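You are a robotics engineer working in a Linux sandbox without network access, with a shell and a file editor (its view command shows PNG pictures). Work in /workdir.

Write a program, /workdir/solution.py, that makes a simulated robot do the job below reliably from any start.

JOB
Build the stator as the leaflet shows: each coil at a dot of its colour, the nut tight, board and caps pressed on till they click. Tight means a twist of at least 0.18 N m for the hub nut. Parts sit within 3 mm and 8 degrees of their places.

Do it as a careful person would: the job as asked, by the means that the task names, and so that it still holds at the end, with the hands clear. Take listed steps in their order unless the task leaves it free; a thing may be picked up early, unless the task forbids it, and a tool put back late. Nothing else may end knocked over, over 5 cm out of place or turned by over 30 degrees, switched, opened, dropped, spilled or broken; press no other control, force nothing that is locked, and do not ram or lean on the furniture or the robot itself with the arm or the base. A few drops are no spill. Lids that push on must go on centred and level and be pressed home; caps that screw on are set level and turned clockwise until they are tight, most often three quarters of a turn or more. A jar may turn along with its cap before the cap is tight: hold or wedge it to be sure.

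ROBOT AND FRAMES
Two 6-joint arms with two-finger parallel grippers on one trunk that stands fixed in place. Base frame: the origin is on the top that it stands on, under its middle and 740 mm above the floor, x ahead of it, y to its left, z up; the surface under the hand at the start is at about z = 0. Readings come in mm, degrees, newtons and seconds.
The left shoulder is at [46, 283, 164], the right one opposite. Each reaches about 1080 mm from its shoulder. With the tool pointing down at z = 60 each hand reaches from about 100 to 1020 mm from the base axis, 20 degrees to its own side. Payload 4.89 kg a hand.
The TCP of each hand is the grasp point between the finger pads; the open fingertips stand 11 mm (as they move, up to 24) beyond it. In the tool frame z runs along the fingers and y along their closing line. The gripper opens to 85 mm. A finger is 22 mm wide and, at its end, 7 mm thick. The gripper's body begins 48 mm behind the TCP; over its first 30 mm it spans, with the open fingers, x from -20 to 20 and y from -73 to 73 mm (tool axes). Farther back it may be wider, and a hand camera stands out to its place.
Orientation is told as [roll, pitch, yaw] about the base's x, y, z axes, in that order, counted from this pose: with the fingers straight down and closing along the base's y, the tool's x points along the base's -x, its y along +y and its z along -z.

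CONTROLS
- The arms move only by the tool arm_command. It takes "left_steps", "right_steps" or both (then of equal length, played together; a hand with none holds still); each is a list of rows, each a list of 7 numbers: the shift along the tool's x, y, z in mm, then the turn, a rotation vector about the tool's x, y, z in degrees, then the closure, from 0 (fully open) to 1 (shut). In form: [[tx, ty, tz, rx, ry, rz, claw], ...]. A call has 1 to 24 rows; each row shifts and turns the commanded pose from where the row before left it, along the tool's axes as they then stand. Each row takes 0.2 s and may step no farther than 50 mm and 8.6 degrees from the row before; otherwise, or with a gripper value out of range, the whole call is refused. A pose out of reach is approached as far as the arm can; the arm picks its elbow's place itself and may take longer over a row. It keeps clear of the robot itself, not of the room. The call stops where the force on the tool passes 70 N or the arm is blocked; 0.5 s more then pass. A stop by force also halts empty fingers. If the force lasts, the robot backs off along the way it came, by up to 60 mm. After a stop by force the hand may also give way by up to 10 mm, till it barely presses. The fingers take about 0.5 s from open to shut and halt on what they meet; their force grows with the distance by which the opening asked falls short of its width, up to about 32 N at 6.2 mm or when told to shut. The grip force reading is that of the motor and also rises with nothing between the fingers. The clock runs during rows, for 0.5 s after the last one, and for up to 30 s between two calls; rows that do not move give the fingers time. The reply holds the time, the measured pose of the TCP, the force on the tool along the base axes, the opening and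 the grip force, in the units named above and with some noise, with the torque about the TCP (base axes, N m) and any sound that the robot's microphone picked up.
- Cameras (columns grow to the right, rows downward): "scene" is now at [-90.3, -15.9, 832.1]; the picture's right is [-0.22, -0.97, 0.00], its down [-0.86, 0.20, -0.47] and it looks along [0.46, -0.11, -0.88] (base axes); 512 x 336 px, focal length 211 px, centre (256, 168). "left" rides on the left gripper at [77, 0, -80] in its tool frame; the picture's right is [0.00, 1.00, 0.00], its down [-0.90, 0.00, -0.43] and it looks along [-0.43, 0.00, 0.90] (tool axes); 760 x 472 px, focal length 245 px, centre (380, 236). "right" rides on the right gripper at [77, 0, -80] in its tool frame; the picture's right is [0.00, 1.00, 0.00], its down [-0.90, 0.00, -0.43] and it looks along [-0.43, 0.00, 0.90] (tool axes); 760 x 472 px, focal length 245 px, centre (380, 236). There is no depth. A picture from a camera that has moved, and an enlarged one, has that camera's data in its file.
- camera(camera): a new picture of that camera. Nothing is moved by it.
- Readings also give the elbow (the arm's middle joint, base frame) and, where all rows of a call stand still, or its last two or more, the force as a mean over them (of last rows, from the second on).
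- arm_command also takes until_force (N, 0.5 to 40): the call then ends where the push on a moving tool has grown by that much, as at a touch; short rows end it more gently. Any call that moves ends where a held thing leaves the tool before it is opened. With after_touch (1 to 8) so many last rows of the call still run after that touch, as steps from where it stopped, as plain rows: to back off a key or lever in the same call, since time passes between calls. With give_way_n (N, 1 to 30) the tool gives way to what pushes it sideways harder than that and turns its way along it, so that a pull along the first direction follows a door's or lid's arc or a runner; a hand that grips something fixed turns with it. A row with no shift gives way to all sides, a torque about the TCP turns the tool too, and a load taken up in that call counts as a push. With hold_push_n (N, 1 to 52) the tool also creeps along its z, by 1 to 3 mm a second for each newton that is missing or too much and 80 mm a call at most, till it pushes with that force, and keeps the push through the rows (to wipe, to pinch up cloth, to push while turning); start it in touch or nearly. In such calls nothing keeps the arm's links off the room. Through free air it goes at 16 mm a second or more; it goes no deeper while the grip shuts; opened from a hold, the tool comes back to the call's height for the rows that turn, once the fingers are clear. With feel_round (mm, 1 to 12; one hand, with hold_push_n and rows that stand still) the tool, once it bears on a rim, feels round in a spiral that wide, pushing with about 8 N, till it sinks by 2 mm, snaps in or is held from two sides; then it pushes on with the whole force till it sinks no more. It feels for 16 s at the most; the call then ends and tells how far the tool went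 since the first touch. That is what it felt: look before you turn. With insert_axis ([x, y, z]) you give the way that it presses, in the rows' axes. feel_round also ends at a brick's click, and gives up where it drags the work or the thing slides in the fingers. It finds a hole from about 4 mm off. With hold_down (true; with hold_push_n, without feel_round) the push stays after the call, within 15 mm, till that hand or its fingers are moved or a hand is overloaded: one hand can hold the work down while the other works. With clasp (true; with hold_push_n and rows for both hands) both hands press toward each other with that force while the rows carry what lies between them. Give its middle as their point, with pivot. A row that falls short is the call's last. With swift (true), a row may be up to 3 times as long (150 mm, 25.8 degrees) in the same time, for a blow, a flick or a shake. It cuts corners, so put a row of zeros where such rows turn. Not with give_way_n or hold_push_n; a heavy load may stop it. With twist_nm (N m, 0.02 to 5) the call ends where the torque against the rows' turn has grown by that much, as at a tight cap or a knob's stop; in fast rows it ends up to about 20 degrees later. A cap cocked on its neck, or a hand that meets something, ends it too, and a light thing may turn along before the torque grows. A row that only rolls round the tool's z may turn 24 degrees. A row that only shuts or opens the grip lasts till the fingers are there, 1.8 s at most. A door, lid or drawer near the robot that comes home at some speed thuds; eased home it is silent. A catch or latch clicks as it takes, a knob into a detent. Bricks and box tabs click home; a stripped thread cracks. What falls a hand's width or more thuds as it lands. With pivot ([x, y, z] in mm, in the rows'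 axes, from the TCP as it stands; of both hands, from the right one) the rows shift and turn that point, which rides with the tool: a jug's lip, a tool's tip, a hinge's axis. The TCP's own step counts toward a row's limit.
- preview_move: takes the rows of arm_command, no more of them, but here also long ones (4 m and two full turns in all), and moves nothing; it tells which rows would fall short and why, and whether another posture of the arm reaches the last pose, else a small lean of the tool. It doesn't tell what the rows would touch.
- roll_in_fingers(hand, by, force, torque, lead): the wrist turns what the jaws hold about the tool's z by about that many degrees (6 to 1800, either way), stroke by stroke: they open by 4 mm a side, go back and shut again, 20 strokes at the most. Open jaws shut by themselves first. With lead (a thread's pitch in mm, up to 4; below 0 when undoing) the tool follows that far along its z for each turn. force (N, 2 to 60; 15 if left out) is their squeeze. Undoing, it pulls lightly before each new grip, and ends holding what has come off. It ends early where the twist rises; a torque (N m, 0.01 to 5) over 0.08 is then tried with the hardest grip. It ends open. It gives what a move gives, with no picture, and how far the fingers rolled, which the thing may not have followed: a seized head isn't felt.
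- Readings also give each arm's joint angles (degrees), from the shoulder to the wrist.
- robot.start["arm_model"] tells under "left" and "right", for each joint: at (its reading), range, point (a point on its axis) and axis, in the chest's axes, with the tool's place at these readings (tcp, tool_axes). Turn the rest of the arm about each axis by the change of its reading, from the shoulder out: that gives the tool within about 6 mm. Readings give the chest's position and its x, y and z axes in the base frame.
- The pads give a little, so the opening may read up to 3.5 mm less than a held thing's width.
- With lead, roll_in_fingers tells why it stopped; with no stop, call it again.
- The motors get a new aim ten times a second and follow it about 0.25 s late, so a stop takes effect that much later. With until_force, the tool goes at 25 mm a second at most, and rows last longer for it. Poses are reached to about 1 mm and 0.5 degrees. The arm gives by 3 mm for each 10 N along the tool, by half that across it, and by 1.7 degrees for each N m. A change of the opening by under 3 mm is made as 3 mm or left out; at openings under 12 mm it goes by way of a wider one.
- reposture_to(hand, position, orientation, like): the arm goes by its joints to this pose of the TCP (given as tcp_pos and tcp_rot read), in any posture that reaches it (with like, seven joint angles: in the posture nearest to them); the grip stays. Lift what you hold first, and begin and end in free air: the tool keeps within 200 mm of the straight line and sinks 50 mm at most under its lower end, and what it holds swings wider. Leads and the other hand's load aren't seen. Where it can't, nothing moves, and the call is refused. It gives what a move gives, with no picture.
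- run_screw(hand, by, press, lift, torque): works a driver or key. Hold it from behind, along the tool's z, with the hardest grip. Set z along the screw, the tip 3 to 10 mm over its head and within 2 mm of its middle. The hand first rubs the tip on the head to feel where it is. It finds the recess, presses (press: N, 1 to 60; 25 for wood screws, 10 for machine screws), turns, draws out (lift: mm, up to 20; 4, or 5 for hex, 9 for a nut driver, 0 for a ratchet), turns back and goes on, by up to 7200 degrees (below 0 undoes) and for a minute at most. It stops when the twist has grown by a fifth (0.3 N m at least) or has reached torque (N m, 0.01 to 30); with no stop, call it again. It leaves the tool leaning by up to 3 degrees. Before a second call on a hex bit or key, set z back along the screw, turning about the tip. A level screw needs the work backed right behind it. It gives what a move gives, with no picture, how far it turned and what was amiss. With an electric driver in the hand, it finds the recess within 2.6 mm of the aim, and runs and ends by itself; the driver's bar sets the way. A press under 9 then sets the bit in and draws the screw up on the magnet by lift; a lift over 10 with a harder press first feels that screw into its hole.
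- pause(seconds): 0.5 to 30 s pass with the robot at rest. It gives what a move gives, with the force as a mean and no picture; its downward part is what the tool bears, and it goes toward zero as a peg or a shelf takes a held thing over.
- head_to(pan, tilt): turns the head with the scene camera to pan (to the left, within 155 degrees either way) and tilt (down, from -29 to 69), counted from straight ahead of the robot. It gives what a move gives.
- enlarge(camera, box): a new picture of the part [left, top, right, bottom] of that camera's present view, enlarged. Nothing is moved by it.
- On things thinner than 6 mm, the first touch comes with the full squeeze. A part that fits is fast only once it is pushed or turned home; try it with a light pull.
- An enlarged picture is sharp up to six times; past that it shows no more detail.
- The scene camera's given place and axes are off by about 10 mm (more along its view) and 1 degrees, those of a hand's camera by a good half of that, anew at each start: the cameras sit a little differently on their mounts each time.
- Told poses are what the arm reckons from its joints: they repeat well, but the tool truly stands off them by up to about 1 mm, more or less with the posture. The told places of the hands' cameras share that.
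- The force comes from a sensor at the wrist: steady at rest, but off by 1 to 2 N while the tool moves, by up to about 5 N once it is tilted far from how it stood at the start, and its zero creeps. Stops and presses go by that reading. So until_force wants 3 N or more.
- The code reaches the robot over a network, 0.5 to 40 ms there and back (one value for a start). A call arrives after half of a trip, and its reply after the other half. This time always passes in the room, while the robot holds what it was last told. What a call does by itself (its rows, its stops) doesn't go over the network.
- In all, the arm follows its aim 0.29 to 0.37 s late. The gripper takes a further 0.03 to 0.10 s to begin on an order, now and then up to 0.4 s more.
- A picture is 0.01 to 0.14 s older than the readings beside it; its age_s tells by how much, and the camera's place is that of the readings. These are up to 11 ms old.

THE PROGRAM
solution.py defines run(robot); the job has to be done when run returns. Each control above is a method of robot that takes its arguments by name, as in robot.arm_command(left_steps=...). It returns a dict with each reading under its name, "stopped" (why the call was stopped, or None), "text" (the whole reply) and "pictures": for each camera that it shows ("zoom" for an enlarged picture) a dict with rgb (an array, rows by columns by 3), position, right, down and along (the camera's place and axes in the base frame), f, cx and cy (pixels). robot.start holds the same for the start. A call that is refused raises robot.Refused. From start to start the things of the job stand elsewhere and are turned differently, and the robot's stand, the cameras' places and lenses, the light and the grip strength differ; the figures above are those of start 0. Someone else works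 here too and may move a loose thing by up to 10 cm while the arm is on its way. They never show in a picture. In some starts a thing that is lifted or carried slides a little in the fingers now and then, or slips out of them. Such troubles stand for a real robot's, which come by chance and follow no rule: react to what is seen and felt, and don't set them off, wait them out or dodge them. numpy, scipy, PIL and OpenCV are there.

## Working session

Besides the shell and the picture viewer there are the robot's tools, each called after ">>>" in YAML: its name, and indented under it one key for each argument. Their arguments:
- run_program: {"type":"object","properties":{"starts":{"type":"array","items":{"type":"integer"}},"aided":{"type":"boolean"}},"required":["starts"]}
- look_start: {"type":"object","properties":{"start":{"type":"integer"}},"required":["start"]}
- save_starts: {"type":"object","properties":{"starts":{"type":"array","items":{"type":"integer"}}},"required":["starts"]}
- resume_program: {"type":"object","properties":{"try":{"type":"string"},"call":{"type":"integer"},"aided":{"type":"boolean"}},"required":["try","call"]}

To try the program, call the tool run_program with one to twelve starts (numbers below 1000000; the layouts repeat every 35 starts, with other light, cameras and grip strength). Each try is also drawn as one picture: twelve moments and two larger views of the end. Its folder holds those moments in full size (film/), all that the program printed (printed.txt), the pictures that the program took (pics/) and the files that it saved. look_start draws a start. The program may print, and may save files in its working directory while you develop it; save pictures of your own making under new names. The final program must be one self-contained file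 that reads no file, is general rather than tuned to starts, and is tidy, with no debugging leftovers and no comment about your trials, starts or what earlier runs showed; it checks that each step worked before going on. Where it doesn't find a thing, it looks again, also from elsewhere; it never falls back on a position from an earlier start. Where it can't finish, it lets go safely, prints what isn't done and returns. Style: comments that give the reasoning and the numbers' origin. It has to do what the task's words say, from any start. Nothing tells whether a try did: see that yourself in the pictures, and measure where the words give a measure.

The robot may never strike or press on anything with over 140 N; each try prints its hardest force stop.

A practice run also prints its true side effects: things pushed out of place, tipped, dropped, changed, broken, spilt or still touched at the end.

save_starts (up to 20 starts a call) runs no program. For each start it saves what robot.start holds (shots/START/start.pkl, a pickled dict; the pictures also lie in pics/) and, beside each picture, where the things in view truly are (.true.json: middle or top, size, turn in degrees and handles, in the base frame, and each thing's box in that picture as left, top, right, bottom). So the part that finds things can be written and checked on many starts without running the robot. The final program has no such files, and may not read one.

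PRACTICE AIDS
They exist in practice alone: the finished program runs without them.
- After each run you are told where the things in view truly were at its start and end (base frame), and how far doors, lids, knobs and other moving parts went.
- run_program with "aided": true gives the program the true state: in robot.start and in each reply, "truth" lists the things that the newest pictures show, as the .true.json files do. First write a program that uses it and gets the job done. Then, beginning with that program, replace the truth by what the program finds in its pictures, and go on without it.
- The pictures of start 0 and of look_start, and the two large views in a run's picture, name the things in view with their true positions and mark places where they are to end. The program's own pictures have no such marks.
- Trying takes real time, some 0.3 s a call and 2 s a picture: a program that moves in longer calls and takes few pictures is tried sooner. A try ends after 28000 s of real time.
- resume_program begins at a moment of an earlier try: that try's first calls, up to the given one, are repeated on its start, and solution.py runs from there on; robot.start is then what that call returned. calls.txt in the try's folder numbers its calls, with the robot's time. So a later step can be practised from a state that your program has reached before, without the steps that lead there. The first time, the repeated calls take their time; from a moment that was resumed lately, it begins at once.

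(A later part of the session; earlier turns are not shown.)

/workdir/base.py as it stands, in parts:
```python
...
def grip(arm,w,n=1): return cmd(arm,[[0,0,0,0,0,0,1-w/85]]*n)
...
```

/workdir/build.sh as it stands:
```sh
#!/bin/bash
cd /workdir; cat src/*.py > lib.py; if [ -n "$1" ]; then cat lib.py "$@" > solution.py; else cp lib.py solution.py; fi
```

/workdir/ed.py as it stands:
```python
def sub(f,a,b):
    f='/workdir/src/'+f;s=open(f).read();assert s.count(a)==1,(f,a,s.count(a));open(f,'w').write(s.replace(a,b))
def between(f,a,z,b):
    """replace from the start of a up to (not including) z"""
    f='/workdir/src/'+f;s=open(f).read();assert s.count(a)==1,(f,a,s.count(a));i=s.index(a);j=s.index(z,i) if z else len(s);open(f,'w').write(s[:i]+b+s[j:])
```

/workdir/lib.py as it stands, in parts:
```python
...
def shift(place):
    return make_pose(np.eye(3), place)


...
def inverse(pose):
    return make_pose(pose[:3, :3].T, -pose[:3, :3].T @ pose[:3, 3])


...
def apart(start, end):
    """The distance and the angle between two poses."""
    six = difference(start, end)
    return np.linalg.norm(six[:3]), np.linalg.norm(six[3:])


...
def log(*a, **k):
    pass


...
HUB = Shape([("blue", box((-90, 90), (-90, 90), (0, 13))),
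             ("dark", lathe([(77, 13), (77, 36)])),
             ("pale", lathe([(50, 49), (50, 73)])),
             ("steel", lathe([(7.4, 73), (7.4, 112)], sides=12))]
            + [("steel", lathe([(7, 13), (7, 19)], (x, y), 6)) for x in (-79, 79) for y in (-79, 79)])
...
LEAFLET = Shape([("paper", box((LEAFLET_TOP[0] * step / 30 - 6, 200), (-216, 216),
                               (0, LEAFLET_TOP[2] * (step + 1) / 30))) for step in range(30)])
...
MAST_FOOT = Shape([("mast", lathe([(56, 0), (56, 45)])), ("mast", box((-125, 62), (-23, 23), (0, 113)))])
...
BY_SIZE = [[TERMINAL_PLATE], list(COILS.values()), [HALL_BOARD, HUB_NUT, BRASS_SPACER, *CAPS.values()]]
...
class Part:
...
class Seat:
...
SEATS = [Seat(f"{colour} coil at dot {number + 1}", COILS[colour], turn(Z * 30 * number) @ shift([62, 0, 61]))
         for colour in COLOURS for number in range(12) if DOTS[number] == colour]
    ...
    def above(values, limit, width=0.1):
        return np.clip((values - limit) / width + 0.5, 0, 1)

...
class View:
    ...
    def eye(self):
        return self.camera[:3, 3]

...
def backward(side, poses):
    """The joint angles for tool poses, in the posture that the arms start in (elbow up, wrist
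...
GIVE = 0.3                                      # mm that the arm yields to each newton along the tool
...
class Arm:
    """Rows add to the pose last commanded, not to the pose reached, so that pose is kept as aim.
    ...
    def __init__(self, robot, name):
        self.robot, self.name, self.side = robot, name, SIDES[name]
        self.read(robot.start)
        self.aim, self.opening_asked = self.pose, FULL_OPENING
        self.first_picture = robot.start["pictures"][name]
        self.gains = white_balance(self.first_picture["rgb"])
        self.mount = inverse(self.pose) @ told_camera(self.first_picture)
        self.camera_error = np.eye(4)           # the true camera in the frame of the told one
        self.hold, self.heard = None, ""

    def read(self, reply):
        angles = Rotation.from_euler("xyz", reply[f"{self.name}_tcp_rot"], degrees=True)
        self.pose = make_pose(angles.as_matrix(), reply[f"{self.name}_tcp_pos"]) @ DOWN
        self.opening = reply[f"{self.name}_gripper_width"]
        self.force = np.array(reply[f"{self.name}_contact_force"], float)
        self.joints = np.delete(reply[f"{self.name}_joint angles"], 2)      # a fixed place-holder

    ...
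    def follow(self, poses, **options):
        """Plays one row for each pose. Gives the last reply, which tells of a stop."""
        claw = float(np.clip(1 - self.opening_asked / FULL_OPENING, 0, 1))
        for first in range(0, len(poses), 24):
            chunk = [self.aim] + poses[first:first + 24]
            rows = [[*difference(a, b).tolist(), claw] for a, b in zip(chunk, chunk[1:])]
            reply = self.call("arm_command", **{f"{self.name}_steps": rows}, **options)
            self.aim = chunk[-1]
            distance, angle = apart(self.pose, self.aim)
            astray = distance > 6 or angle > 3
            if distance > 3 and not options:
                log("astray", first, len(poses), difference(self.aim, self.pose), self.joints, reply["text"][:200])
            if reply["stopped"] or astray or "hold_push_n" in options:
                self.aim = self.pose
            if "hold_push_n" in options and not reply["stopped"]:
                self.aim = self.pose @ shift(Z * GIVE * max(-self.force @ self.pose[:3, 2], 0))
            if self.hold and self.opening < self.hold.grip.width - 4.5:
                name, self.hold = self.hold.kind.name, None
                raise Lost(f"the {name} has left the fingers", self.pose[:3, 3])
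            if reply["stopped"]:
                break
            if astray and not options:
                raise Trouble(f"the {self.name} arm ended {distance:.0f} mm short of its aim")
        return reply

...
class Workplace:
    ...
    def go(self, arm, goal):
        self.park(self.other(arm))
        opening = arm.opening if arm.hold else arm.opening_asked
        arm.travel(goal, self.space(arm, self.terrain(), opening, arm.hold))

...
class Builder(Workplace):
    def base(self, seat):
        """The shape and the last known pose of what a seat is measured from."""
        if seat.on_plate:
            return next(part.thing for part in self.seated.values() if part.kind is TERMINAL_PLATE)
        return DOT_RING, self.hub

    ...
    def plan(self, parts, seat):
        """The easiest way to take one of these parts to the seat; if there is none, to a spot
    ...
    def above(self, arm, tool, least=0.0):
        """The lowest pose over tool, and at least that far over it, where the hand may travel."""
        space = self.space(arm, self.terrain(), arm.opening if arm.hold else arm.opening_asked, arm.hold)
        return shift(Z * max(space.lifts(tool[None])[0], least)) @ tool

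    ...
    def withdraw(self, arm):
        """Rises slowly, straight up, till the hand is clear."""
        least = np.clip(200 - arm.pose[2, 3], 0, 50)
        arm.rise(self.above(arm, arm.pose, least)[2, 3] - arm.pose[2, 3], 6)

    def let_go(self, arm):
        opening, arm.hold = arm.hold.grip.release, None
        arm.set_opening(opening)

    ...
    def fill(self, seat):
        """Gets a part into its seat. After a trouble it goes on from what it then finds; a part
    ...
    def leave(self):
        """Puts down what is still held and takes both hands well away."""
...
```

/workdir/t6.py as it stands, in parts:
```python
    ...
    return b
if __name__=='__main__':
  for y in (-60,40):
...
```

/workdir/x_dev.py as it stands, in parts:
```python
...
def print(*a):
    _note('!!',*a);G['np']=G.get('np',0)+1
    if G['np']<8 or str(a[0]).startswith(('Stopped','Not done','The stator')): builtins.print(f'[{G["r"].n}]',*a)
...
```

>>> run_program:
  starts: [40,41,42,43,44,45,46,47,48,49,50,51]
  aided: true

```text
start 40: the program ran to its end; ended at 189 s after 67 calls; force stops 0; side effects: none; picture: runs/025_start40/film.png
truly, at the start (base frame, mm): yellow coil segment middle [322.0, 290.0, 28.0], turned 154.0 degrees; yellow coil segment middle [287.0, -241.0, 28.0], turned -168.0 degrees; green coil segment middle [363.0, 197.0, 28.0], turned 157.0 degrees; green coil segment middle [226.0, -323.0, 28.0], turned -172.0 degrees; blue coil segment middle [267.0, 161.0, 28.0], turned 160.0 degrees; blue coil segment middle [311.0, -379.0, 28.0], turned -169.0 degrees; yellow coil segment middle [335.0, 132.0, 28.0], turned 156.0 degrees; yellow coil segment middle [238.0, -392.0, 28.0], turned -173.0 degrees; green coil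 segment middle [390.0, 261.0, 28.0], turned 159.0 degrees; green coil segment middle [214.0, -254.0, 28.0], turned -170.0 degrees; blue coil segment middle [295.0, 226.0, 28.0], turned 155.0 degrees; blue coil segment middle [299.0, -310.0, 28.0], turned -167.0 degrees; terminal plate middle [527.0, 267.0, 7.0], turned -71.0 degrees; brass spacer middle [481.0, -128.0, 6.0], turned 42.0 degrees; hall board middle [499.0, 57.0, 7.0], turned -95.0 degrees; yellow terminal cap middle [529.0, -193.0, 7.0], turned -130.0 degrees
truly, at the end (base frame, mm): yellow coil segment middle [322.0, 290.0, 28.0], turned 154.0 degrees; yellow coil segment middle [287.0, -241.0, 28.0], turned -168.0 degrees; green coil segment middle [363.0, 197.0, 28.0], turned 157.0 degrees; blue coil segment middle [267.0, 161.0, 28.0], turned 160.0 degrees; blue coil segment middle [311.0, -379.0, 28.0], turned -169.0 degrees; yellow coil segment middle [335.0, 132.0, 28.0], turned 156.0 degrees; green coil segment middle [214.0, -254.0, 28.0], turned -170.0 degrees; blue coil segment middle [295.0, 226.0, 28.0], turned 155.0 degrees; terminal plate middle [527.0, 267.0, 7.0], turned -71.0 degrees; brass spacer middle [481.0, -128.0, 6.0], turned 42.0 degrees; hall board middle [499.0, 57.0, 7.0], turned -95.0 degrees; yellow terminal cap middle [529.0, -193.0, 7.0], turned -130.0 degrees; blue terminal cap middle [460.0, -289.0, 7.0], turned -30.0 degrees; hub nut middle [452.0, -381.0, 6.0], turned 179.0 degrees; segment tray middle [260.0, -317.0, 9.0], turned -80.0 degrees
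[66] aborted

start 41: the program ran to its end; ended at 187 s after 66 calls; force stops 0; side effects: none; picture: runs/025_start41/film.png
truly, at the start (base frame, mm): yellow coil segment middle [265.0, 288.0, 28.0], turned 162.0 degrees; yellow coil segment middle [315.0, -245.0, 28.0], turned 173.0 degrees; green coil segment middle [319.0, 201.0, 28.0], turned 165.0 degrees; green coil segment middle [231.0, -303.0, 28.0], turned 169.0 degrees; blue coil segment middle [229.0, 152.0, 28.0], turned 168.0 degrees; blue coil segment middle [294.0, -383.0, 28.0], turned 172.0 degrees; yellow coil segment middle [301.0, 133.0, 28.0], turned 164.0 degrees; yellow coil segment middle [220.0, -372.0, 28.0], turned 168.0 degrees; green coil segment middle [337.0, 269.0, 28.0], turned 167.0 degrees; green coil segment middle [242.0, -234.0, 28.0], turned 171.0 degrees; blue coil segment middle [247.0, 220.0, 28.0], turned 163.0 degrees; blue coil segment middle [305.0, -314.0, 28.0], turned 174.0 degrees; terminal plate middle [483.0, 138.0, 7.0], turned -164.0 degrees; brass spacer middle [486.0, 31.0, 6.0], turned -124.0 degrees; hall board middle [498.0, 262.0, 7.0], turned 165.0 degrees; yellow terminal cap middle [488.0, -314.0, 7.0], turned -88.0 degrees
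truly, at the end (base frame, mm): yellow coil segment middle [265.0, 288.0, 28.0], turned 162.0 degrees; yellow coil segment middle [315.0, -245.0, 28.0], turned 173.0 degrees; green coil segment middle [319.0, 201.0, 28.0], turned 165.0 degrees; green coil segment middle [231.0, -303.0, 28.0], turned 169.0 degrees; blue coil segment middle [229.0, 152.0, 28.0], turned 168.0 degrees; yellow coil segment middle [301.0, 133.0, 28.0], turned 164.0 degrees; green coil segment middle [337.0, 269.0, 28.0], turned 167.0 degrees; green coil segment middle [242.0, -234.0, 28.0], turned 171.0 degrees; blue coil segment middle [247.0, 220.0, 28.0], turned 163.0 degrees; terminal plate middle [483.0, 138.0, 7.0], turned -164.0 degrees; brass spacer middle [486.0, 31.0, 6.0], turned -124.0 degrees; hall board middle [498.0, 262.0, 7.0], turned 165.0 degrees; yellow terminal cap middle [488.0, -314.0, 7.0], turned -88.0 degrees; green terminal cap middle [527.0, -92.0, 7.0], turned -69.0 degrees; blue terminal cap middle [446.0, -318.0, 7.0], turned 174.0 degrees; hub nut middle [526.0, -261.0, 6.0], turned 174.0 degrees
[65] aborted

start 42: the program ran to its end; ended at 187 s after 67 calls; force stops 0; side effects: none; picture: runs/025_start42/film.png
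truly, at the start (base frame, mm): yellow coil segment middle [237.0, 381.0, 28.0], turned 169.0 degrees; yellow coil segment middle [303.0, -142.0, 28.0], turned 161.0 degrees; green coil segment middle [301.0, 302.0, 28.0], turned 172.0 degrees; green coil segment middle [208.0, -181.0, 28.0], turned 157.0 degrees; blue coil segment middle [217.0, 243.0, 28.0], turned 175.0 degrees; blue coil segment middle [252.0, -273.0, 28.0], turned 160.0 degrees; yellow coil segment middle [291.0, 232.0, 28.0], turned 171.0 degrees; yellow coil segment middle [183.0, -246.0, 28.0], turned 156.0 degrees; green coil segment middle [311.0, 371.0, 28.0], turned 174.0 degrees; green coil segment middle [234.0, -115.0, 28.0], turned 159.0 degrees; blue coil segment middle [227.0, 312.0, 28.0], turned 170.0 degrees; blue coil segment middle [277.0, -207.0, 28.0], turned 162.0 degrees; terminal plate middle [483.0, 198.0, 7.0], turned 158.0 degrees; brass spacer middle [490.0, -1.0, 6.0], turned 177.0 degrees; hall board middle [530.0, 327.0, 7.0], turned 151.0 degrees; yellow terminal cap middle [409.0, -232.0, 7.0], turned -92.0 degrees
truly, at the end (base frame, mm): yellow coil segment middle [237.0, 381.0, 28.0], turned 169.0 degrees; yellow coil segment middle [303.0, -142.0, 28.0], turned 161.0 degrees; green coil segment middle [301.0, 302.0, 28.0], turned 172.0 degrees; green coil segment middle [208.0, -181.0, 28.0], turned 157.0 degrees; blue coil segment middle [217.0, 243.0, 28.0], turned 175.0 degrees; blue coil segment middle [252.0, -273.0, 28.0], turned 160.0 degrees; yellow coil segment middle [291.0, 232.0, 28.0], turned 171.0 degrees; yellow coil segment middle [183.0, -246.0, 28.0], turned 156.0 degrees; green coil segment middle [234.0, -115.0, 28.0], turned 159.0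 degrees; blue coil segment middle [227.0, 312.0, 28.0], turned 170.0 degrees; blue coil segment middle [277.0, -207.0, 28.0], turned 162.0 degrees; terminal plate middle [483.0, 198.0, 7.0], turned 158.0 degrees; brass spacer middle [490.0, -1.0, 6.0], turned 177.0 degrees; hall board middle [530.0, 327.0, 7.0], turned 151.0 degrees; yellow terminal cap middle [409.0, -232.0, 7.0], turned -92.0 degrees; green terminal cap middle [408.0, -96.0, 7.0], turned 65.0 degrees
[66] aborted

start 43: the program ran to its end; ended at 189 s after 66 calls; force stops 0; side effects: none; picture: runs/025_start43/film.png
truly, at the start (base frame, mm): yellow coil segment middle [151.0, 192.0, 28.0], turned -173.0 degrees; yellow coil segment middle [251.0, -290.0, 28.0], turned -149.0 degrees; green coil segment middle [235.0, 136.0, 28.0], turned -170.0 degrees; green coil segment middle [220.0, -387.0, 28.0], turned -153.0 degrees; blue coil segment middle [175.0, 54.0, 28.0], turned -167.0 degrees; blue coil segment middle [319.0, -413.0, 28.0], turned -150.0 degrees; yellow coil segment middle [247.0, 67.0, 28.0], turned -171.0 degrees; yellow coil segment middle [254.0, -449.0, 28.0], turned -154.0 degrees; green coil segment middle [223.0, 205.0, 28.0], turned -168.0 degrees; green coil segment middle [186.0, -326.0, 28.0], turned -151.0 degrees; blue coil segment middle [163.0, 123.0, 28.0], turned -172.0 degrees; blue coil segment middle [285.0, -351.0, 28.0], turned -148.0 degrees; terminal plate middle [416.0, 99.0, 7.0], turned -20.0 degrees; brass spacer middle [237.0, -178.0, 6.0], turned -156.0 degrees; hall board middle [401.0, 219.0, 7.0], turned -46.0 degrees; yellow terminal cap middle [477.0, -282.0, 7.0], turned -94.0 degrees
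truly, at the end (base frame, mm): yellow coil segment middle [151.0, 192.0, 28.0], turned -173.0 degrees; yellow coil segment middle [251.0, -290.0, 28.0], turned -149.0 degrees; green coil segment middle [235.0, 136.0, 28.0], turned -170.0 degrees; blue coil segment middle [175.0, 54.0, 28.0], turned -167.0 degrees; blue coil segment middle [319.0, -413.0, 28.0], turned -150.0 degrees; yellow coil segment middle [247.0, 67.0, 28.0], turned -171.0 degrees; yellow coil segment middle [254.0, -449.0, 28.0], turned -154.0 degrees; green coil segment middle [223.0, 205.0, 28.0], turned -168.0 degrees; green coil segment middle [186.0, -326.0, 28.0], turned -151.0 degrees; blue coil segment middle [163.0, 123.0, 28.0], turned -172.0 degrees; terminal plate middle [416.0, 99.0, 7.0], turned -20.0 degrees; brass spacer middle [237.0, -178.0, 6.0], turned -156.0 degrees; yellow terminal cap middle [477.0, -282.0, 7.0], turned -94.0 degrees; green terminal cap middle [430.0, -191.0, 7.0], turned 166.0 degrees; blue terminal cap middle [433.0, -303.0, 7.0], turned -3.0 degrees; hub nut middle [556.0, -287.0, 6.0], turned -137.0 degrees
[65] aborted

start 44: the program ran to its end; ended at 187 s after 67 calls; force stops 0; side effects: none; picture: runs/025_start44/film.png
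truly, at the start (base frame, mm): yellow coil segment middle [247.0, 387.0, 28.0], turned 156.0 degrees; yellow coil segment middle [212.0, -68.0, 28.0], turned -157.0 degrees; green coil segment middle [291.0, 295.0, 28.0], turned 159.0 degrees; green coil segment middle [168.0, -160.0, 28.0], turned -161.0 degrees; blue coil segment middle [196.0, 257.0, 28.0], turned 162.0 degrees; blue coil segment middle [262.0, -198.0, 28.0], turned -158.0 degrees; yellow coil segment middle [265.0, 230.0, 28.0], turned 158.0 degrees; yellow coil segment middle [193.0, -225.0, 28.0], turned -162.0 degrees; green coil segment middle [316.0, 360.0, 28.0], turned 161.0 degrees; green coil segment middle [143.0, -94.0, 28.0], turned -159.0 degrees; blue coil segment middle [222.0, 322.0, 28.0], turned 157.0 degrees; blue coil segment middle [237.0, -133.0, 28.0], turned -156.0 degrees; terminal plate middle [516.0, 408.0, 7.0], turned 170.0 degrees; brass spacer middle [442.0, 186.0, 6.0], turned 83.0 degrees; hall board middle [420.0, 232.0, 7.0], turned 97.0 degrees; yellow terminal cap middle [479.0, -198.0, 7.0], turned -165.0 degrees
truly, at the end (base frame, mm): yellow coil segment middle [247.0, 387.0, 28.0], turned 156.0 degrees; yellow coil segment middle [212.0, -68.0, 28.0], turned -157.0 degrees; green coil segment middle [291.0, 295.0, 28.0], turned 159.0 degrees; green coil segment middle [168.0, -160.0, 28.0], turned -161.0 degrees; blue coil segment middle [196.0, 257.0, 28.0], turned 162.0 degrees; blue coil segment middle [262.0, -198.0, 28.0], turned -158.0 degrees; yellow coil segment middle [265.0, 230.0, 28.0], turned 158.0 degrees; yellow coil segment middle [193.0, -225.0, 28.0], turned -162.0 degrees; green coil segment middle [143.0, -94.0, 28.0], turned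 -159.0 degrees; blue coil segment middle [222.0, 322.0, 28.0], turned 157.0 degrees; blue coil segment middle [237.0, -133.0, 28.0], turned -156.0 degrees; terminal plate middle [516.0, 408.0, 7.0], turned 170.0 degrees; brass spacer middle [442.0, 186.0, 6.0], turned 83.0 degrees; hall board middle [420.0, 232.0, 7.0], turned 97.0 degrees; green terminal cap middle [486.0, -28.0, 7.0], turned -4.0 degrees; blue terminal cap middle [357.0, -206.0, 7.0], turned 121.0 degrees
[66] aborted

start 45: the program ran to its end; ended at 193 s after 68 calls; force stops 0; side effects: none; picture: runs/025_start45/film.png
truly, at the start (base frame, mm): yellow coil segment middle [281.0, -283.0, 28.0], turned 10.0 degrees; yellow coil segment middle [278.0, 189.0, 28.0], turned 33.0 degrees; green coil segment middle [193.0, -232.0, 28.0], turned 13.0 degrees; green coil segment middle [305.0, 287.0, 28.0], turned 29.0 degrees; blue coil segment middle [250.0, -147.0, 28.0], turned 16.0 degrees; blue coil segment middle [205.0, 308.0, 28.0], turned 32.0 degrees; yellow coil segment middle [178.0, -163.0, 28.0], turned 12.0 degrees; yellow coil segment middle [268.0, 347.0, 28.0], turned 28.0 degrees; green coil segment middle [209.0, -300.0, 28.0], turned 15.0 degrees; green coil segment middle [341.0, 227.0, 28.0], turned 31.0 degrees; blue coil segment middle [265.0, -215.0, 28.0], turned 11.0 degrees; blue coil segment middle [242.0, 249.0, 28.0], turned 34.0 degrees; terminal plate middle [16.0, -147.0, 7.0], turned -11.0 degrees; hall board middle [-53.0, -253.0, 7.0], turned -110.0 degrees
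truly, at the end (base frame, mm): yellow coil segment middle [278.0, 189.0, 28.0], turned 33.0 degrees; green coil segment middle [305.0, 287.0, 28.0], turned 29.0 degrees; blue coil segment middle [205.0, 308.0, 28.0], turned 32.0 degrees; yellow coil segment middle [268.0, 347.0, 28.0], turned 28.0 degrees; green coil segment middle [341.0, 227.0, 28.0], turned 31.0 degrees; blue coil segment middle [242.0, 249.0, 28.0], turned 34.0 degrees; terminal plate middle [16.0, -147.0, 7.0], turned -11.0 degrees; brass spacer middle [-18.0, 305.0, 6.0], turned -43.0 degrees; yellow terminal cap middle [118.0, 254.0, 7.0], turned -108.0 degrees; green terminal cap middle [37.0, 198.0, 7.0], turned 174.0 degrees; blue terminal cap middle [-19.0, 184.0, 7.0], turned 75.0 degrees; hub nut middle [-23.0, 93.0, 6.0], turned 25.0 degrees
[61] the right arm ended 6 mm short of its aim
[67] aborted

start 46: the program ran to its end; ended at 189 s after 68 calls; force stops 0; side effects: none; picture: runs/025_start46/film.png
truly, at the start (base frame, mm): yellow coil segment middle [253.0, 167.0, 28.0], turned -176.0 degrees; yellow coil segment middle [266.0, -317.0, 28.0], turned -162.0 degrees; green coil segment middle [335.0, 107.0, 28.0], turned -173.0 degrees; green coil segment middle [214.0, -404.0, 28.0], turned -166.0 degrees; blue coil segment middle [270.0, 28.0, 28.0], turned -170.0 degrees; blue coil segment middle [304.0, -451.0, 28.0], turned -163.0 degrees; yellow coil segment middle [343.0, 37.0, 28.0], turned -174.0 degrees; yellow coil segment middle [233.0, -472.0, 28.0], turned -167.0 degrees; green coil segment middle [326.0, 176.0, 28.0], turned -171.0 degrees; green coil segment middle [195.0, -337.0, 28.0], turned -164.0 degrees; blue coil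 segment middle [261.0, 98.0, 28.0], turned -175.0 degrees; blue coil segment middle [285.0, -384.0, 28.0], turned -161.0 degrees; terminal plate middle [480.0, 45.0, 7.0], turned 67.0 degrees; brass spacer middle [563.0, -417.0, 6.0], turned 65.0 degrees; hall board middle [443.0, 243.0, 7.0], turned 145.0 degrees; yellow terminal cap middle [388.0, -398.0, 7.0], turned -4.0 degrees
truly, at the end (base frame, mm): yellow coil segment middle [253.0, 167.0, 28.0], turned -176.0 degrees; yellow coil segment middle [266.0, -317.0, 28.0], turned -162.0 degrees; green coil segment middle [335.0, 107.0, 28.0], turned -173.0 degrees; green coil segment middle [214.0, -404.0, 28.0], turned -166.0 degrees; blue coil segment middle [270.0, 28.0, 28.0], turned -170.0 degrees; blue coil segment middle [304.0, -451.0, 28.0], turned -163.0 degrees; yellow coil segment middle [343.0, 37.0, 28.0], turned -174.0 degrees; yellow coil segment middle [233.0, -472.0, 28.0], turned -167.0 degrees; green coil segment middle [326.0, 176.0, 28.0], turned -171.0 degrees; green coil segment middle [195.0, -337.0, 28.0], turned -164.0 degrees; blue coil segment middle [261.0, 98.0, 28.0], turned -175.0 degrees; terminal plate middle [480.0, 45.0, 7.0], turned 67.0 degrees; brass spacer middle [563.0, -417.0, 6.0], turned 65.0 degrees; yellow terminal cap middle [388.0, -398.0, 7.0], turned -4.0 degrees; green terminal cap middle [387.0, -249.0, 7.0], turned -112.0 degrees; hub nut middle [476.0, -353.0, 6.0], turned -51.0 degrees
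[67] aborted

start 47: the program ran to its end; ended at 189 s after 66 calls; force stops 0; side effects: none; picture: runs/025_start47/film.png
truly, at the start (base frame, mm): yellow coil segment middle [320.0, -246.0, 28.0], turned 173.0 degrees; green coil segment middle [286.0, 230.0, 28.0], turned 170.0 degrees; green coil segment middle [236.0, -304.0, 28.0], turned 169.0 degrees; blue coil segment middle [201.0, 174.0, 28.0], turned 173.0 degrees; blue coil segment middle [298.0, -384.0, 28.0], turned 172.0 degrees; yellow coil segment middle [274.0, 161.0, 28.0], turned 169.0 degrees; yellow coil segment middle [225.0, -373.0, 28.0], turned 168.0 degrees; green coil segment middle [298.0, 299.0, 28.0], turned 172.0 degrees; green coil segment middle [247.0, -234.0, 28.0], turned 171.0 degrees; blue coil segment middle [213.0, 243.0, 28.0], turned 168.0 degrees; blue coil segment middle [309.0, -315.0, 28.0], turned 174.0 degrees; terminal plate middle [449.0, 150.0, 7.0], turned -175.0 degrees; brass spacer middle [471.0, -334.0, 6.0], turned -108.0 degrees; hall board middle [514.0, 320.0, 7.0], turned -88.0 degrees; yellow terminal cap middle [430.0, -284.0, 7.0], turned -136.0 degrees; green terminal cap middle [461.0, -138.0, 7.0], turned 57.0 degrees
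truly, at the end (base frame, mm): yellow coil segment middle [320.0, -246.0, 28.0], turned 173.0 degrees; green coil segment middle [286.0, 230.0, 28.0], turned 170.0 degrees; green coil segment middle [236.0, -304.0, 28.0], turned 169.0 degrees; blue coil segment middle [201.0, 174.0, 28.0], turned 173.0 degrees; blue coil segment middle [298.0, -384.0, 28.0], turned 172.0 degrees; yellow coil segment middle [274.0, 161.0, 28.0], turned 169.0 degrees; yellow coil segment middle [225.0, -373.0, 28.0], turned 168.0 degrees; green coil segment middle [298.0, 299.0, 28.0], turned 172.0 degrees; green coil segment middle [247.0, -234.0, 28.0], turned 171.0 degrees; blue coil segment middle [213.0, 243.0, 28.0], turned 168.0 degrees; blue coil segment middle [309.0, -315.0, 28.0], turned 174.0 degrees; terminal plate middle [449.0, 150.0, 7.0], turned -175.0 degrees; hall board middle [514.0, 320.0, 7.0], turned -88.0 degrees; green terminal cap middle [461.0, -138.0, 7.0], turned 57.0 degrees; blue terminal cap middle [507.0, -205.0, 7.0], turned 47.0 degrees; hub nut middle [462.0, -199.0, 6.0], turned 2.0 degrees
[65] aborted

start 48: the program ran to its end; ended at 191 s after 69 calls; force stops 0; side effects: none; picture: runs/025_start48/film.png
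truly, at the start (base frame, mm): yellow coil segment middle [207.0, 202.0, 28.0], turned 157.0 degrees; yellow coil segment middle [341.0, -327.0, 28.0], turned -173.0 degrees; green coil segment middle [252.0, 111.0, 28.0], turned 160.0 degrees; green coil segment middle [272.0, -403.0, 28.0], turned -177.0 degrees; blue coil segment middle [159.0, 71.0, 28.0], turned 163.0 degrees; blue coil segment middle [352.0, -467.0, 28.0], turned -174.0 degrees; yellow coil segment middle [228.0, 45.0, 28.0], turned 159.0 degrees; yellow coil segment middle [278.0, -473.0, 28.0], turned -178.0 degrees; green coil segment middle [277.0, 177.0, 28.0], turned 162.0 degrees; green coil segment middle [267.0, -334.0, 28.0], turned -175.0 degrees; blue coil segment middle [183.0, 136.0, 28.0], turned 158.0 degrees; blue coil segment middle [346.0, -397.0, 28.0], turned -172.0 degrees; terminal plate middle [424.0, 54.0, 7.0], turned -98.0 degrees; brass spacer middle [485.0, -170.0, 6.0], turned -1.0 degrees; hall board middle [566.0, 150.0, 7.0], turned -82.0 degrees; yellow terminal cap middle [504.0, -263.0, 7.0], turned 58.0 degrees
truly, at the end (base frame, mm): yellow coil segment middle [207.0, 202.0, 28.0], turned 157.0 degrees; yellow coil segment middle [341.0, -327.0, 28.0], turned -173.0 degrees; green coil segment middle [252.0, 111.0, 28.0], turned 160.0 degrees; green coil segment middle [272.0, -403.0, 28.0], turned -177.0 degrees; blue coil segment middle [159.0, 71.0, 28.0], turned 163.0 degrees; blue coil segment middle [352.0, -467.0, 28.0], turned -174.0 degrees; yellow coil segment middle [228.0, 45.0, 28.0], turned 159.0 degrees; yellow coil segment middle [278.0, -473.0, 28.0], turned -178.0 degrees; green coil segment middle [277.0, 177.0, 28.0], turned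 162.0 degrees; green coil segment middle [267.0, -334.0, 28.0], turned -175.0 degrees; blue coil segment middle [183.0, 136.0, 28.0], turned 158.0 degrees; blue coil segment middle [346.0, -397.0, 28.0], turned -172.0 degrees; terminal plate middle [424.0, 54.0, 7.0], turned -98.0 degrees; brass spacer middle [485.0, -170.0, 6.0], turned -1.0 degrees; hall board middle [566.0, 150.0, 7.0], turned -82.0 degrees; green terminal cap middle [432.0, -271.0, 11.0], turned -122.0 degrees
[68] aborted

start 49: the program ran to its end; ended at 188 s after 68 calls; force stops 0; side effects: none; picture: runs/025_start49/film.png
truly, at the start (base frame, mm): yellow coil segment middle [270.0, -292.0, 28.0], turned -28.0 degrees; yellow coil segment middle [298.0, 178.0, 28.0], turned 21.0 degrees; green coil segment middle [233.0, -197.0, 28.0], turned -25.0 degrees; green coil segment middle [344.0, 268.0, 28.0], turned 17.0 degrees; blue coil segment middle [330.0, -166.0, 28.0], turned -22.0 degrees; blue coil segment middle [251.0, 310.0, 28.0], turned 20.0 degrees; yellow coil segment middle [263.0, -134.0, 28.0], turned -26.0 degrees; yellow coil segment middle [321.0, 334.0, 28.0], turned 16.0 degrees; green coil segment middle [203.0, -260.0, 28.0], turned -23.0 degrees; green coil segment middle [368.0, 202.0, 28.0], turned 19.0 degrees; blue coil segment middle [300.0, -229.0, 28.0], turned -27.0 degrees; blue coil segment middle [275.0, 244.0, 28.0], turned 22.0 degrees; terminal plate middle [44.0, -154.0, 7.0], turned 11.0 degrees; brass spacer middle [-58.0, 316.0, 6.0], turned 106.0 degrees; hall board middle [84.0, -300.0, 7.0], turned 61.0 degrees; segment tray middle [312.0, 257.0, 9.0], turned 109.0 degrees
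truly, at the end (base frame, mm): yellow coil segment middle [298.0, 178.0, 28.0], turned 21.0 degrees; green coil segment middle [344.0, 268.0, 28.0], turned 17.0 degrees; blue coil segment middle [251.0, 310.0, 28.0], turned 20.0 degrees; yellow coil segment middle [321.0, 334.0, 28.0], turned 16.0 degrees; green coil segment middle [368.0, 202.0, 28.0], turned 19.0 degrees; blue coil segment middle [275.0, 244.0, 28.0], turned 22.0 degrees; terminal plate middle [44.0, -154.0, 7.0], turned 11.0 degrees; brass spacer middle [-58.0, 316.0, 6.0], turned 106.0 degrees; yellow terminal cap middle [156.0, 281.0, 7.0], turned -25.0 degrees; green terminal cap middle [31.0, 136.0, 7.0], turned 70.0 degrees; blue terminal cap middle [96.0, 273.0, 11.0], turned 67.0 degrees; hub nut middle [11.0, 203.0, 6.0], turned -141.0 degrees; segment tray middle [312.0, 257.0, 9.0], turned 109.0 degrees
[67] aborted

start 50: the program ran to its end; ended at 192 s after 69 calls; force stops 0; side effects: none; picture: runs/025_start50/film.png
truly, at the start (base frame, mm): yellow coil segment middle [225.0, 193.0, 28.0], turned 149.0 degrees; yellow coil segment middle [298.0, -317.0, 28.0], turned -172.0 degrees; green coil segment middle [258.0, 96.0, 28.0], turned 152.0 degrees; green coil segment middle [231.0, -394.0, 28.0], turned -176.0 degrees; blue coil segment middle [160.0, 69.0, 28.0], turned 155.0 degrees; blue coil segment middle [312.0, -456.0, 28.0], turned -173.0 degrees; yellow coil segment middle [225.0, 34.0, 28.0], turned 151.0 degrees; yellow coil segment middle [239.0, -464.0, 28.0], turned -177.0 degrees; green coil segment middle [291.0, 158.0, 28.0], turned 154.0 degrees; green coil segment middle [224.0, -324.0, 28.0], turned -174.0 degrees;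 blue coil segment middle [193.0, 131.0, 28.0], turned 150.0 degrees; blue coil segment middle [305.0, -386.0, 28.0], turned -171.0 degrees; terminal plate middle [445.0, 12.0, 7.0], turned -51.0 degrees; brass spacer middle [413.0, -324.0, 6.0], turned -126.0 degrees; hall board middle [518.0, 165.0, 7.0], turned -24.0 degrees; yellow terminal cap middle [462.0, -392.0, 7.0], turned 161.0 degrees
truly, at the end (base frame, mm): yellow coil segment middle [225.0, 193.0, 28.0], turned 149.0 degrees; yellow coil segment middle [298.0, -317.0, 28.0], turned -172.0 degrees; green coil segment middle [258.0, 96.0, 28.0], turned 152.0 degrees; green coil segment middle [231.0, -394.0, 28.0], turned -176.0 degrees; blue coil segment middle [160.0, 69.0, 28.0], turned 155.0 degrees; blue coil segment middle [312.0, -456.0, 28.0], turned -173.0 degrees; yellow coil segment middle [225.0, 34.0, 28.0], turned 151.0 degrees; yellow coil segment middle [239.0, -464.0, 28.0], turned -177.0 degrees; green coil segment middle [291.0, 158.0, 28.0], turned 154.0 degrees; green coil segment middle [224.0, -324.0, 28.0], turned -174.0 degrees; blue coil segment middle [193.0, 131.0, 28.0], turned 150.0 degrees; blue coil segment middle [305.0, -386.0, 28.0], turned -171.0 degrees; terminal plate middle [445.0, 12.0, 7.0], turned -51.0 degrees; brass spacer middle [413.0, -324.0, 6.0], turned -126.0 degrees; hall board middle [518.0, 165.0, 7.0], turned -24.0 degrees; yellow terminal cap middle [462.0, -392.0, 7.0], turned 161.0 degrees
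[68] aborted

start 51: the program ran to its end; ended at 186 s after 68 calls; force stops 0; side effects: none; picture: runs/025_start51/film.png
truly, at the start (base frame, mm): yellow coil segment middle [228.0, 214.0, 28.0], turned 159.0 degrees; yellow coil segment middle [302.0, -323.0, 28.0], turned -175.0 degrees; green coil segment middle [276.0, 125.0, 28.0], turned 162.0 degrees; green coil segment middle [232.0, -397.0, 28.0], turned -179.0 degrees; blue coil segment middle [184.0, 81.0, 28.0], turned 165.0 degrees; blue coil segment middle [310.0, -463.0, 28.0], turned -176.0 degrees; yellow coil segment middle [255.0, 58.0, 28.0], turned 161.0 degrees; yellow coil segment middle [236.0, -467.0, 28.0], turned -180.0 degrees; green coil segment middle [298.0, 191.0, 28.0], turned 164.0 degrees; green coil segment middle [228.0, -327.0, 28.0], turned -177.0 degrees; blue coil segment middle [206.0, 147.0, 28.0], turned 160.0 degrees; blue coil segment middle [306.0, -393.0, 28.0], turned -174.0 degrees; terminal plate middle [449.0, 95.0, 7.0], turned 5.0 degrees; brass spacer middle [358.0, -546.0, 6.0], turned -96.0 degrees; hall board middle [410.0, 242.0, 7.0], turned -101.0 degrees; yellow terminal cap middle [453.0, -375.0, 11.0], turned -76.0 degrees
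truly, at the end (base frame, mm): yellow coil segment middle [302.0, -323.0, 28.0], turned -175.0 degrees; green coil segment middle [276.0, 125.0, 28.0], turned 162.0 degrees; green coil segment middle [232.0, -397.0, 28.0], turned -179.0 degrees; blue coil segment middle [184.0, 81.0, 28.0], turned 165.0 degrees; blue coil segment middle [310.0, -463.0, 28.0], turned -176.0 degrees; yellow coil segment middle [255.0, 58.0, 28.0], turned 161.0 degrees; yellow coil segment middle [236.0, -467.0, 28.0], turned -180.0 degrees; green coil segment middle [298.0, 191.0, 28.0], turned 164.0 degrees; green coil segment middle [228.0, -327.0, 28.0], turned -177.0 degrees; blue coil segment middle [206.0, 147.0, 28.0], turned 160.0 degrees; blue coil segment middle [306.0, -393.0, 28.0], turned -174.0 degrees; terminal plate middle [449.0, 95.0, 7.0], turned 5.0 degrees; brass spacer middle [358.0, -546.0, 6.0], turned -96.0 degrees; yellow terminal cap middle [453.0, -375.0, 11.0], turned -76.0 degrees; green terminal cap middle [502.0, -201.0, 7.0], turned 85.0 degrees; blue terminal cap middle [502.0, -296.0, 7.0], turned -102.0 degrees
[67] aborted
```

```bash
cd /workdir; cat > t9.py <<'E'
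from dev import *
import sys,collections
for r in sorted(glob.glob(f'runs/{sys.argv[1]}_*')):
    d=pickle.load(open(r+'/states/0.pkl','rb'));c=collections.Counter(s.kind.name for s in SEATS);c.subtract(n for n,_ in d['loose'])
    L=open(r+'/log.txt').read().splitlines();import re
    p=[l for l in L if ' parts ' in l][0];sc=[float(x) for x in re.findall(r'float64\(([\d.]+)\)\)',p)]
    print(r[5:],'hub',d['hub'][:2,3].round(),'leaf',[l for l in L if 'leaflet' in l][0].split('leaflet')[1][:32],'trays',len(d['trays']),'miss',dict(+c),'low',sorted(sc)[:3])
E
python t9.py 025; grep -h -E "astray|TEXT|!!" runs/025_*/log.txt | grep -v aborted | cut -c1-420
```

```text
025_start40 hub [350. -40.] leaf  [586.81 -52.68] 1.62 0.78 key - trays 2 miss {} low [0.43, 0.48, 0.49]
025_start41 hub [350. -40.] leaf  [ 563.29 -118.95] 0.33 0.76 key trays 2 miss {} low [0.32, 0.35, 0.4]
025_start42 hub [349.  60.] leaf  [582.39  41.59] -0.07 0.76 key  trays 2 miss {} low [0.37, 0.39, 0.39]
025_start43 hub [350. -90.] leaf  [591.23 -71.13] 0.52 0.77 key 1 trays 2 miss {} low [0.33, 0.41, 0.41]
025_start44 hub [350.  60.] leaf  [570.09  54.37] 0.40 0.76 key 1 trays 2 miss {} low [0.23, 0.31, 0.32]
025_start45 hub [150.  40.] leaf  [-77.01  92.12] -179.53 0.69 ke trays 2 miss {} low [0.29, 0.29, 0.3]
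025_start46 hub [ 349. -139.] leaf  [ 565.43 -171.15] 0.04 0.76 key trays 2 miss {} low [0.26, 0.33, 0.37]
025_start47 hub [350. -40.] leaf  [565.38 -46.  ] -2.03 0.75 key  trays 2 miss {} low [0.42, 0.42, 0.46]
025_start48 hub [ 350. -140.] leaf  [ 557.98 -187.49] 1.61 0.76 key trays 2 miss {} low [0.4, 0.41, 0.43]
025_start49 hub [151.  40.] leaf  [-81.51  27.03] 178.12 0.67 key trays 2 miss {} low [0.29, 0.31, 0.33]
025_start50 hub [ 351. -140.] leaf  [ 590.86 -143.3 ] 0.80 0.73 key trays 2 miss {'blue coil': 1} low [0.26, 0.31, 0.32]
025_start51 hub [ 350. -140.] leaf  [ 575.68 -140.35] 4.47 0.73 key trays 2 miss {} low [0.39, 0.4, 0.44]
[53 118s 104r] astray 0 17 [ 0.6   3.31  0.07 -0.    0.2   0.2 ] [ 63.4  18.8  66.5  85.3  89.8 123.2] clock: 118.0
[30 77s 65r] astray 0 22 [ 2.64  1.23 -0.8  -0.    0.1   0.1 ] [ 46.6  26.4  60.9  87.4  90.1 -88.4] clock: 77.0
[23 51s 44r] astray 24 64 [-1.76 -3.68 -0.08 -0.1   0.   -0.08] [-105.    -6.    83.6   77.6   89.9   37.9] clock: 51.3
[24 55s 47r] astray 48 64 [ 0.03 -3.75  0.34 -0.    0.2   0.3 ] [-150.5  -10.    88.    77.8   90.    -0.3] clock: 55.1
[59 136s 123r] astray 0 71 [-3.44 -1.81  0.26 -0.    0.1   0.36] [-1.4  9.6 72.8 82.5 89.9 89.8] clock: 135.6
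[60 142s 128r] astray 24 71 [-2.58 -4.43 -0.52  0.1   0.    0.61] [-86.7  -1.6  81.4  79.7  90.1  38.5] clock: 141.8
[61 148s 132r] astray 48 71 [-1.43 -6.21 -0.86 -0.    0.2   0.6 ] [-150.9   -9.9   87.8   77.7   90.    -0.3] clock: 147.9
!! the right arm ended 6 mm short of its aim
[26 65s 54r] astray 24 71 [-3.69  0.87  0.18  0.2   0.    0.53] [  21.    14.8   59.4   74.    90.1 -136.2] clock: 65.0
[27 70s 58r] astray 48 71 [-3.8   2.04  0.    0.1   0.    0.  ] [  50.7   21.7   92.7  114.3   90.1 -159.3] clock: 70.3
[30 76s 63r] astray 0 22 [-3.94 -2.97  0.   -0.1  -0.    0.4 ] [ 49.9  33.1  49.6  82.9  90.  -85.5] clock: 75.6
[33 81s 69r] astray 0 24 [ 3.35 -3.73  0.2   0.1  -0.1   0.4 ] [ 50.7  21.6  92.9 114.6  89.9   5.3] clock: 81.4
[36 87s 74r] astray 0 24 [ 5.08  2.01 -0.4  -0.2  -0.1   0.3 ] [52.2 34.1 47.9 81.8 90.1 82. ] clock: 87.1
[39 93s 80r] astray 0 26 [-1.99  4.17  0.2  -0.1   0.1   0.5 ] [ 50.7  21.6  92.9 114.6  89.9 170.2] clock: 92.9
[40 94s 81r] astray 24 26 [-1.99  4.17  0.2  -0.1   0.1   0.5 ] [ 50.7  21.6  92.9 114.6  89.9 170.2] clock: 93.9
[50 114s 99r] astray 0 18 [ 0.92 -3.85 -0.23  0.1  -0.1   0.2 ] [ 37.2  10.8  76.7  87.5  89.9 -22.9] clock: 114.2
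[52 118s 102r] astray 0 14 [ 1.31 -3.61 -0.13  0.1   0.1   0.5 ] [ 58.4  -5.6  93.8  88.1  90.  -32.1] clock: 117.8
[54 121s 105r] astray 0 13 [ 0.63 -5.16 -0.43  0.24  0.    0.38] [ 64.6  10.9  85.2 114.1  81.3 -24.5] clock: 121.2
[58 137s 117r] astray 48 69 [ 0.16 -4.64 -0.66 -0.1  -0.1   0.6 ] [-149.3   -9.8   87.8   78.    90.1    0.1] clock: 137.1
[59 139s 121r] astray 48 71 [ 1.57 -2.79 -0.36 -0.1  -0.2   0.2 ] [-149.6  -10.2   88.2   78.2   90.1    0.2] clock: 138.8
[55 125s 117r] astray 0 18 [-3.12  1.1   0.47 -0.    0.3   0.6 ] [53.2 18.6 66.8 85.4 89.7 83.8] clock: 125.3
[57 129s 120r] astray 0 14 [-3.77 -0.06  0.47  0.1   0.    0.4 ] [74.2 13.3 73.6 86.8 90.1 74.6] clock: 128.9
[60 140s 129r] astray 24 65 [-0.26 -3.28  0.13 -0.3   0.1   0.43] [-104.1   -5.5   85.3   79.8   89.7   15.3] clock: 140.0
[61 144s 132r] astray 48 65 [ 0.71 -4.52 -0.06  0.1   0.    0.4 ] [-150.6  -10.3   88.2   78.    90.1   -0.1] clock: 144.0
[55 124s 108r] astray 0 13 [ 1.33 -3.03 -1.01  0.07 -0.1   0.47] [ 60.8   8.6  87.8 114.1  80.3 -28.1] clock: 123.7
[58 135s 116r] astray 24 66 [-1.09 -2.91 -0.37  0.12 -0.31  0.25] [-103.3   -5.8   87.8   86.2   87.7   -6.1] clock: 134.8
[59 139s 119r] astray 48 66 [ 0.37 -4.07 -0.66  0.2   0.    0.3 ] [-149.6   -9.9   87.8   77.9   89.8    0.1] clock: 139.1
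```

```bash
cd /workdir; python - <<'E'
from ed import *
between('60_arm.py','''            distance, angle = apart(self.pose, self.aim)
''','''            if self.hold and self.opening''','''            distance, angle = apart(self.pose, self.aim)
            # Half a degree of doubt about the aim grows to 8 mm over a long way.
            if reply["stopped"] or distance > 2.5 or angle > 1.5:
                self.aim = self.pose
            if "hold_push_n" in options and not reply["stopped"]:
                self.aim = self.pose @ shift(Z * GIVE * max(-self.force @ self.pose[:3, 2], 0))
''')
sub('60_arm.py','''            if astray and not options:
''','''            if (distance > 15 or angle > 4) and not options:
''')
E
cat > dry.py <<'E'
"""planner dry run: perfect arms, no pictures"""
import lib,sys,io,contextlib,collections
from dev import *
ALLK={k.name:k for g in BY_SIZE for k in g}
class R:
    Refused=KeyError
    start=pickle.load(open('shots/0/start.pkl','rb'))
S=collections.Counter()
def follow(a,poses,**o):
    q=backward(a.side,np.array(poses));assert np.isfinite(q).all(),'unreachable row'
    S['rows']+=len(poses);a.pose=a.aim=poses[-1];a.joints=q[-1]
    a.opening=a.hold.grip.width if a.hold else (a.opening_asked if a.opening_asked>=a.opening else a.opening_asked+7*(len(poses)==2 and not o))
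    return dict(stopped=None)
Arm.follow=follow
class Dry(Builder):
    def look_again(s,arm,part): pass
    def check_hold(s,arm): pass
    def measure_base(s,arm,seat): return s.base(seat)[1]
    def drive_home(s,arm,seat,end):
        arm.follow([end@inverse(arm.hold.pose)]);s.let_go(arm);s.withdraw(arm);s.seated[seat]=Part(seat.kind,end)
    def put_down(s,arm,end):
        S['relay '+arm.hold.kind.name.split()[-1]]+=1;kind=arm.hold.kind;tool=end@inverse(arm.hold.pose)
        s.go(arm,s.above(arm,tool));arm.follow([tool]);s.let_go(arm);s.loose.append(Part(kind,end));s.withdraw(arm)
    def pick(s,plan):
        a=plan.arm;a.follow([plan.tool]);a.hold=plan.hold;a.opening=plan.hold.grip.width;a.opening_asked=a.opening-7;s.loose.remove(plan.part)
    def search(s,*a): pass
    def check_seat(s,*a): pass
    def missing(s): return []
def load(path):
    d=pickle.load(open(path,'rb'));b=Dry(R())
    b.hub,b.leaflet,b.trays,b.spots=d['hub'],d['leaflet'],d['trays'],d['spots']
    b.ground=cv2.imdecode(d['ground'],-1).astype(np.int16);b.fixtures=[(MAST_FOOT,np.eye(4)),(HUB,b.hub),(LEAFLET,b.leaflet)]
    b.loose=[Part(ALLK[n],T) for n,T in d['loose']];b.seated={SEATS[i]:Part(SEATS[i].kind,T) for i,T in d['seated']}
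    for a,x in zip(b.arms,d['arms']):
        for k in('pose','aim','joints','opening','opening_asked'): setattr(a,k,x[k])
    return b
def dry(path):
    S.clear();t=time.time();b=load(path);o=io.StringIO();fails=[]
    with contextlib.redirect_stdout(o):
        for seat in SEATS:
            if seat in b.seated: continue
            try: b.fill(seat)
            except Trouble as e:
                fails.append(seat.name);b.seated[seat]=Part(seat.kind,b.base(seat)[1]@seat.place)
                for a in b.arms: a.hold=None
                p=[p for p in b.loose if p.kind is seat.kind]
                if p: b.loose.remove(p[0]);fails.append(p[0].pose[:2,3].round())
        b.leave()
    msgs=collections.Counter(o.getvalue().splitlines())
    return f'{path.split("/")[1][4:]} {time.time()-t:.0f}s {dict(S)} FAIL {fails} {dict(msgs)}'
if __name__=='__main__':
    import multiprocessing as mp
    ps=[p for a in sys.argv[1:] for p in sorted(glob.glob(f'runs/{a}/states/0.pkl'))]
    with mp.Pool(2) as P:
        for l in P.imap(dry,ps): print(l[:600],flush=True)
E
./build.sh; OMP_NUM_THREADS=1 OPENBLAS_NUM_THREADS=1 timeout 570 python dry.py '024*' '025*'
```

```text
start1 67s {'rows': 2454, 'relay nut': 1, 'relay cap': 25} FAIL ['hall board', array([ -52., -376.]), 'blue cap', array([ 7., 91.]), 'yellow cap', array([-170.,  260.])] {'no hand can take the hall board to its seat': 24, 'no hand can take the blue cap to its seat': 24}
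start2 11s {'rows': 1642, 'relay cap': 4} FAIL ['yellow coil at dot 8', 'blue coil at dot 12'] {'the yellow coil was not found': 1, 'the blue coil was not found': 1}
start3 11s {'rows': 1947, 'relay coil': 1, 'relay cap': 4} FAIL [] {}
start4 7s {'rows': 1651, 'relay cap': 3} FAIL [] {}
start40 10s {'rows': 1819, 'relay cap': 4} FAIL [] {}
start41 54s {'rows': 2599, 'relay cap': 27} FAIL ['blue cap', array([ 430., -400.])] {}
start42 7s {'rows': 1821, 'relay cap': 3} FAIL [] {}
start43 14s {'rows': 1990, 'relay coil': 3, 'relay cap': 3} FAIL ['green cap', array([ 430., -192.])] {'no hand can take the green cap to its seat': 24}
start44 10s {'rows': 1796, 'relay cap': 5} FAIL [] {}
start45 63s {'rows': 2653, 'relay cap': 26} FAIL ['green cap', array([350.,  80.])] {}
start46 11s {'rows': 2197, 'relay coil': 3, 'relay cap': 4} FAIL [] {}multiprocessing.pool.RemoteTraceback: 
"""
Traceback (most recent call last):
  File "/workdir/dry.py", line 42, in dry
    try: b.fill(seat)
         ~~~~~~^^^^^^
  File "/workdir/lib.py", line 1866, in fill
    self.back_off()
    ~~~~~~~~~~~~~^^
  File "/workdir/lib.py", line 1840, in back_off
    self.withdraw(arm)
    ~~~~~~~~~~~~~^^^^^
  File "/workdir/lib.py", line 1718, in withdraw
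    arm.rise(self.above(arm, arm.pose, least)[2, 3] - arm.pose[2, 3], 6)
    ~~~~~~~~^^^^^^^^^^^^^^^^^^^^^^^^^^^^^^^^^^^^^^^^^^^^^^^^^^^^^^^^^^^^
  File "/workdir/lib.py", line 1250, in rise
    self.move(straight(self.aim, shift(Z * height) @ self.aim, step))
    ~~~~~~~~~^^^^^^^^^^^^^^^^^^^^^^^^^^^^^^^^^^^^^^^^^^^^^^^^^^^^^^^^
  File "/workdir/lib.py", line 1244, in move
    reply = self.follow(poses + poses[-1:] * 2)
  File "/workdir/dry.py", line 10, in follow
    q=backward(a.side,np.array(poses));assert np.isfinite(q).all(),'unreachable row'
                                              ~~~~~~~~~~~~~~~~~~^^
AssertionError: unreachable row
"""

The above exception was the direct cause of the following exception:

Traceback (most recent call last):
  File "/workdir/dry.py", line 55, in <module>
    for l in P.imap(dry,ps): print(l[:600],flush=True)
             ~~~~~~^^^^^^^^
AssertionError: unreachable row
```

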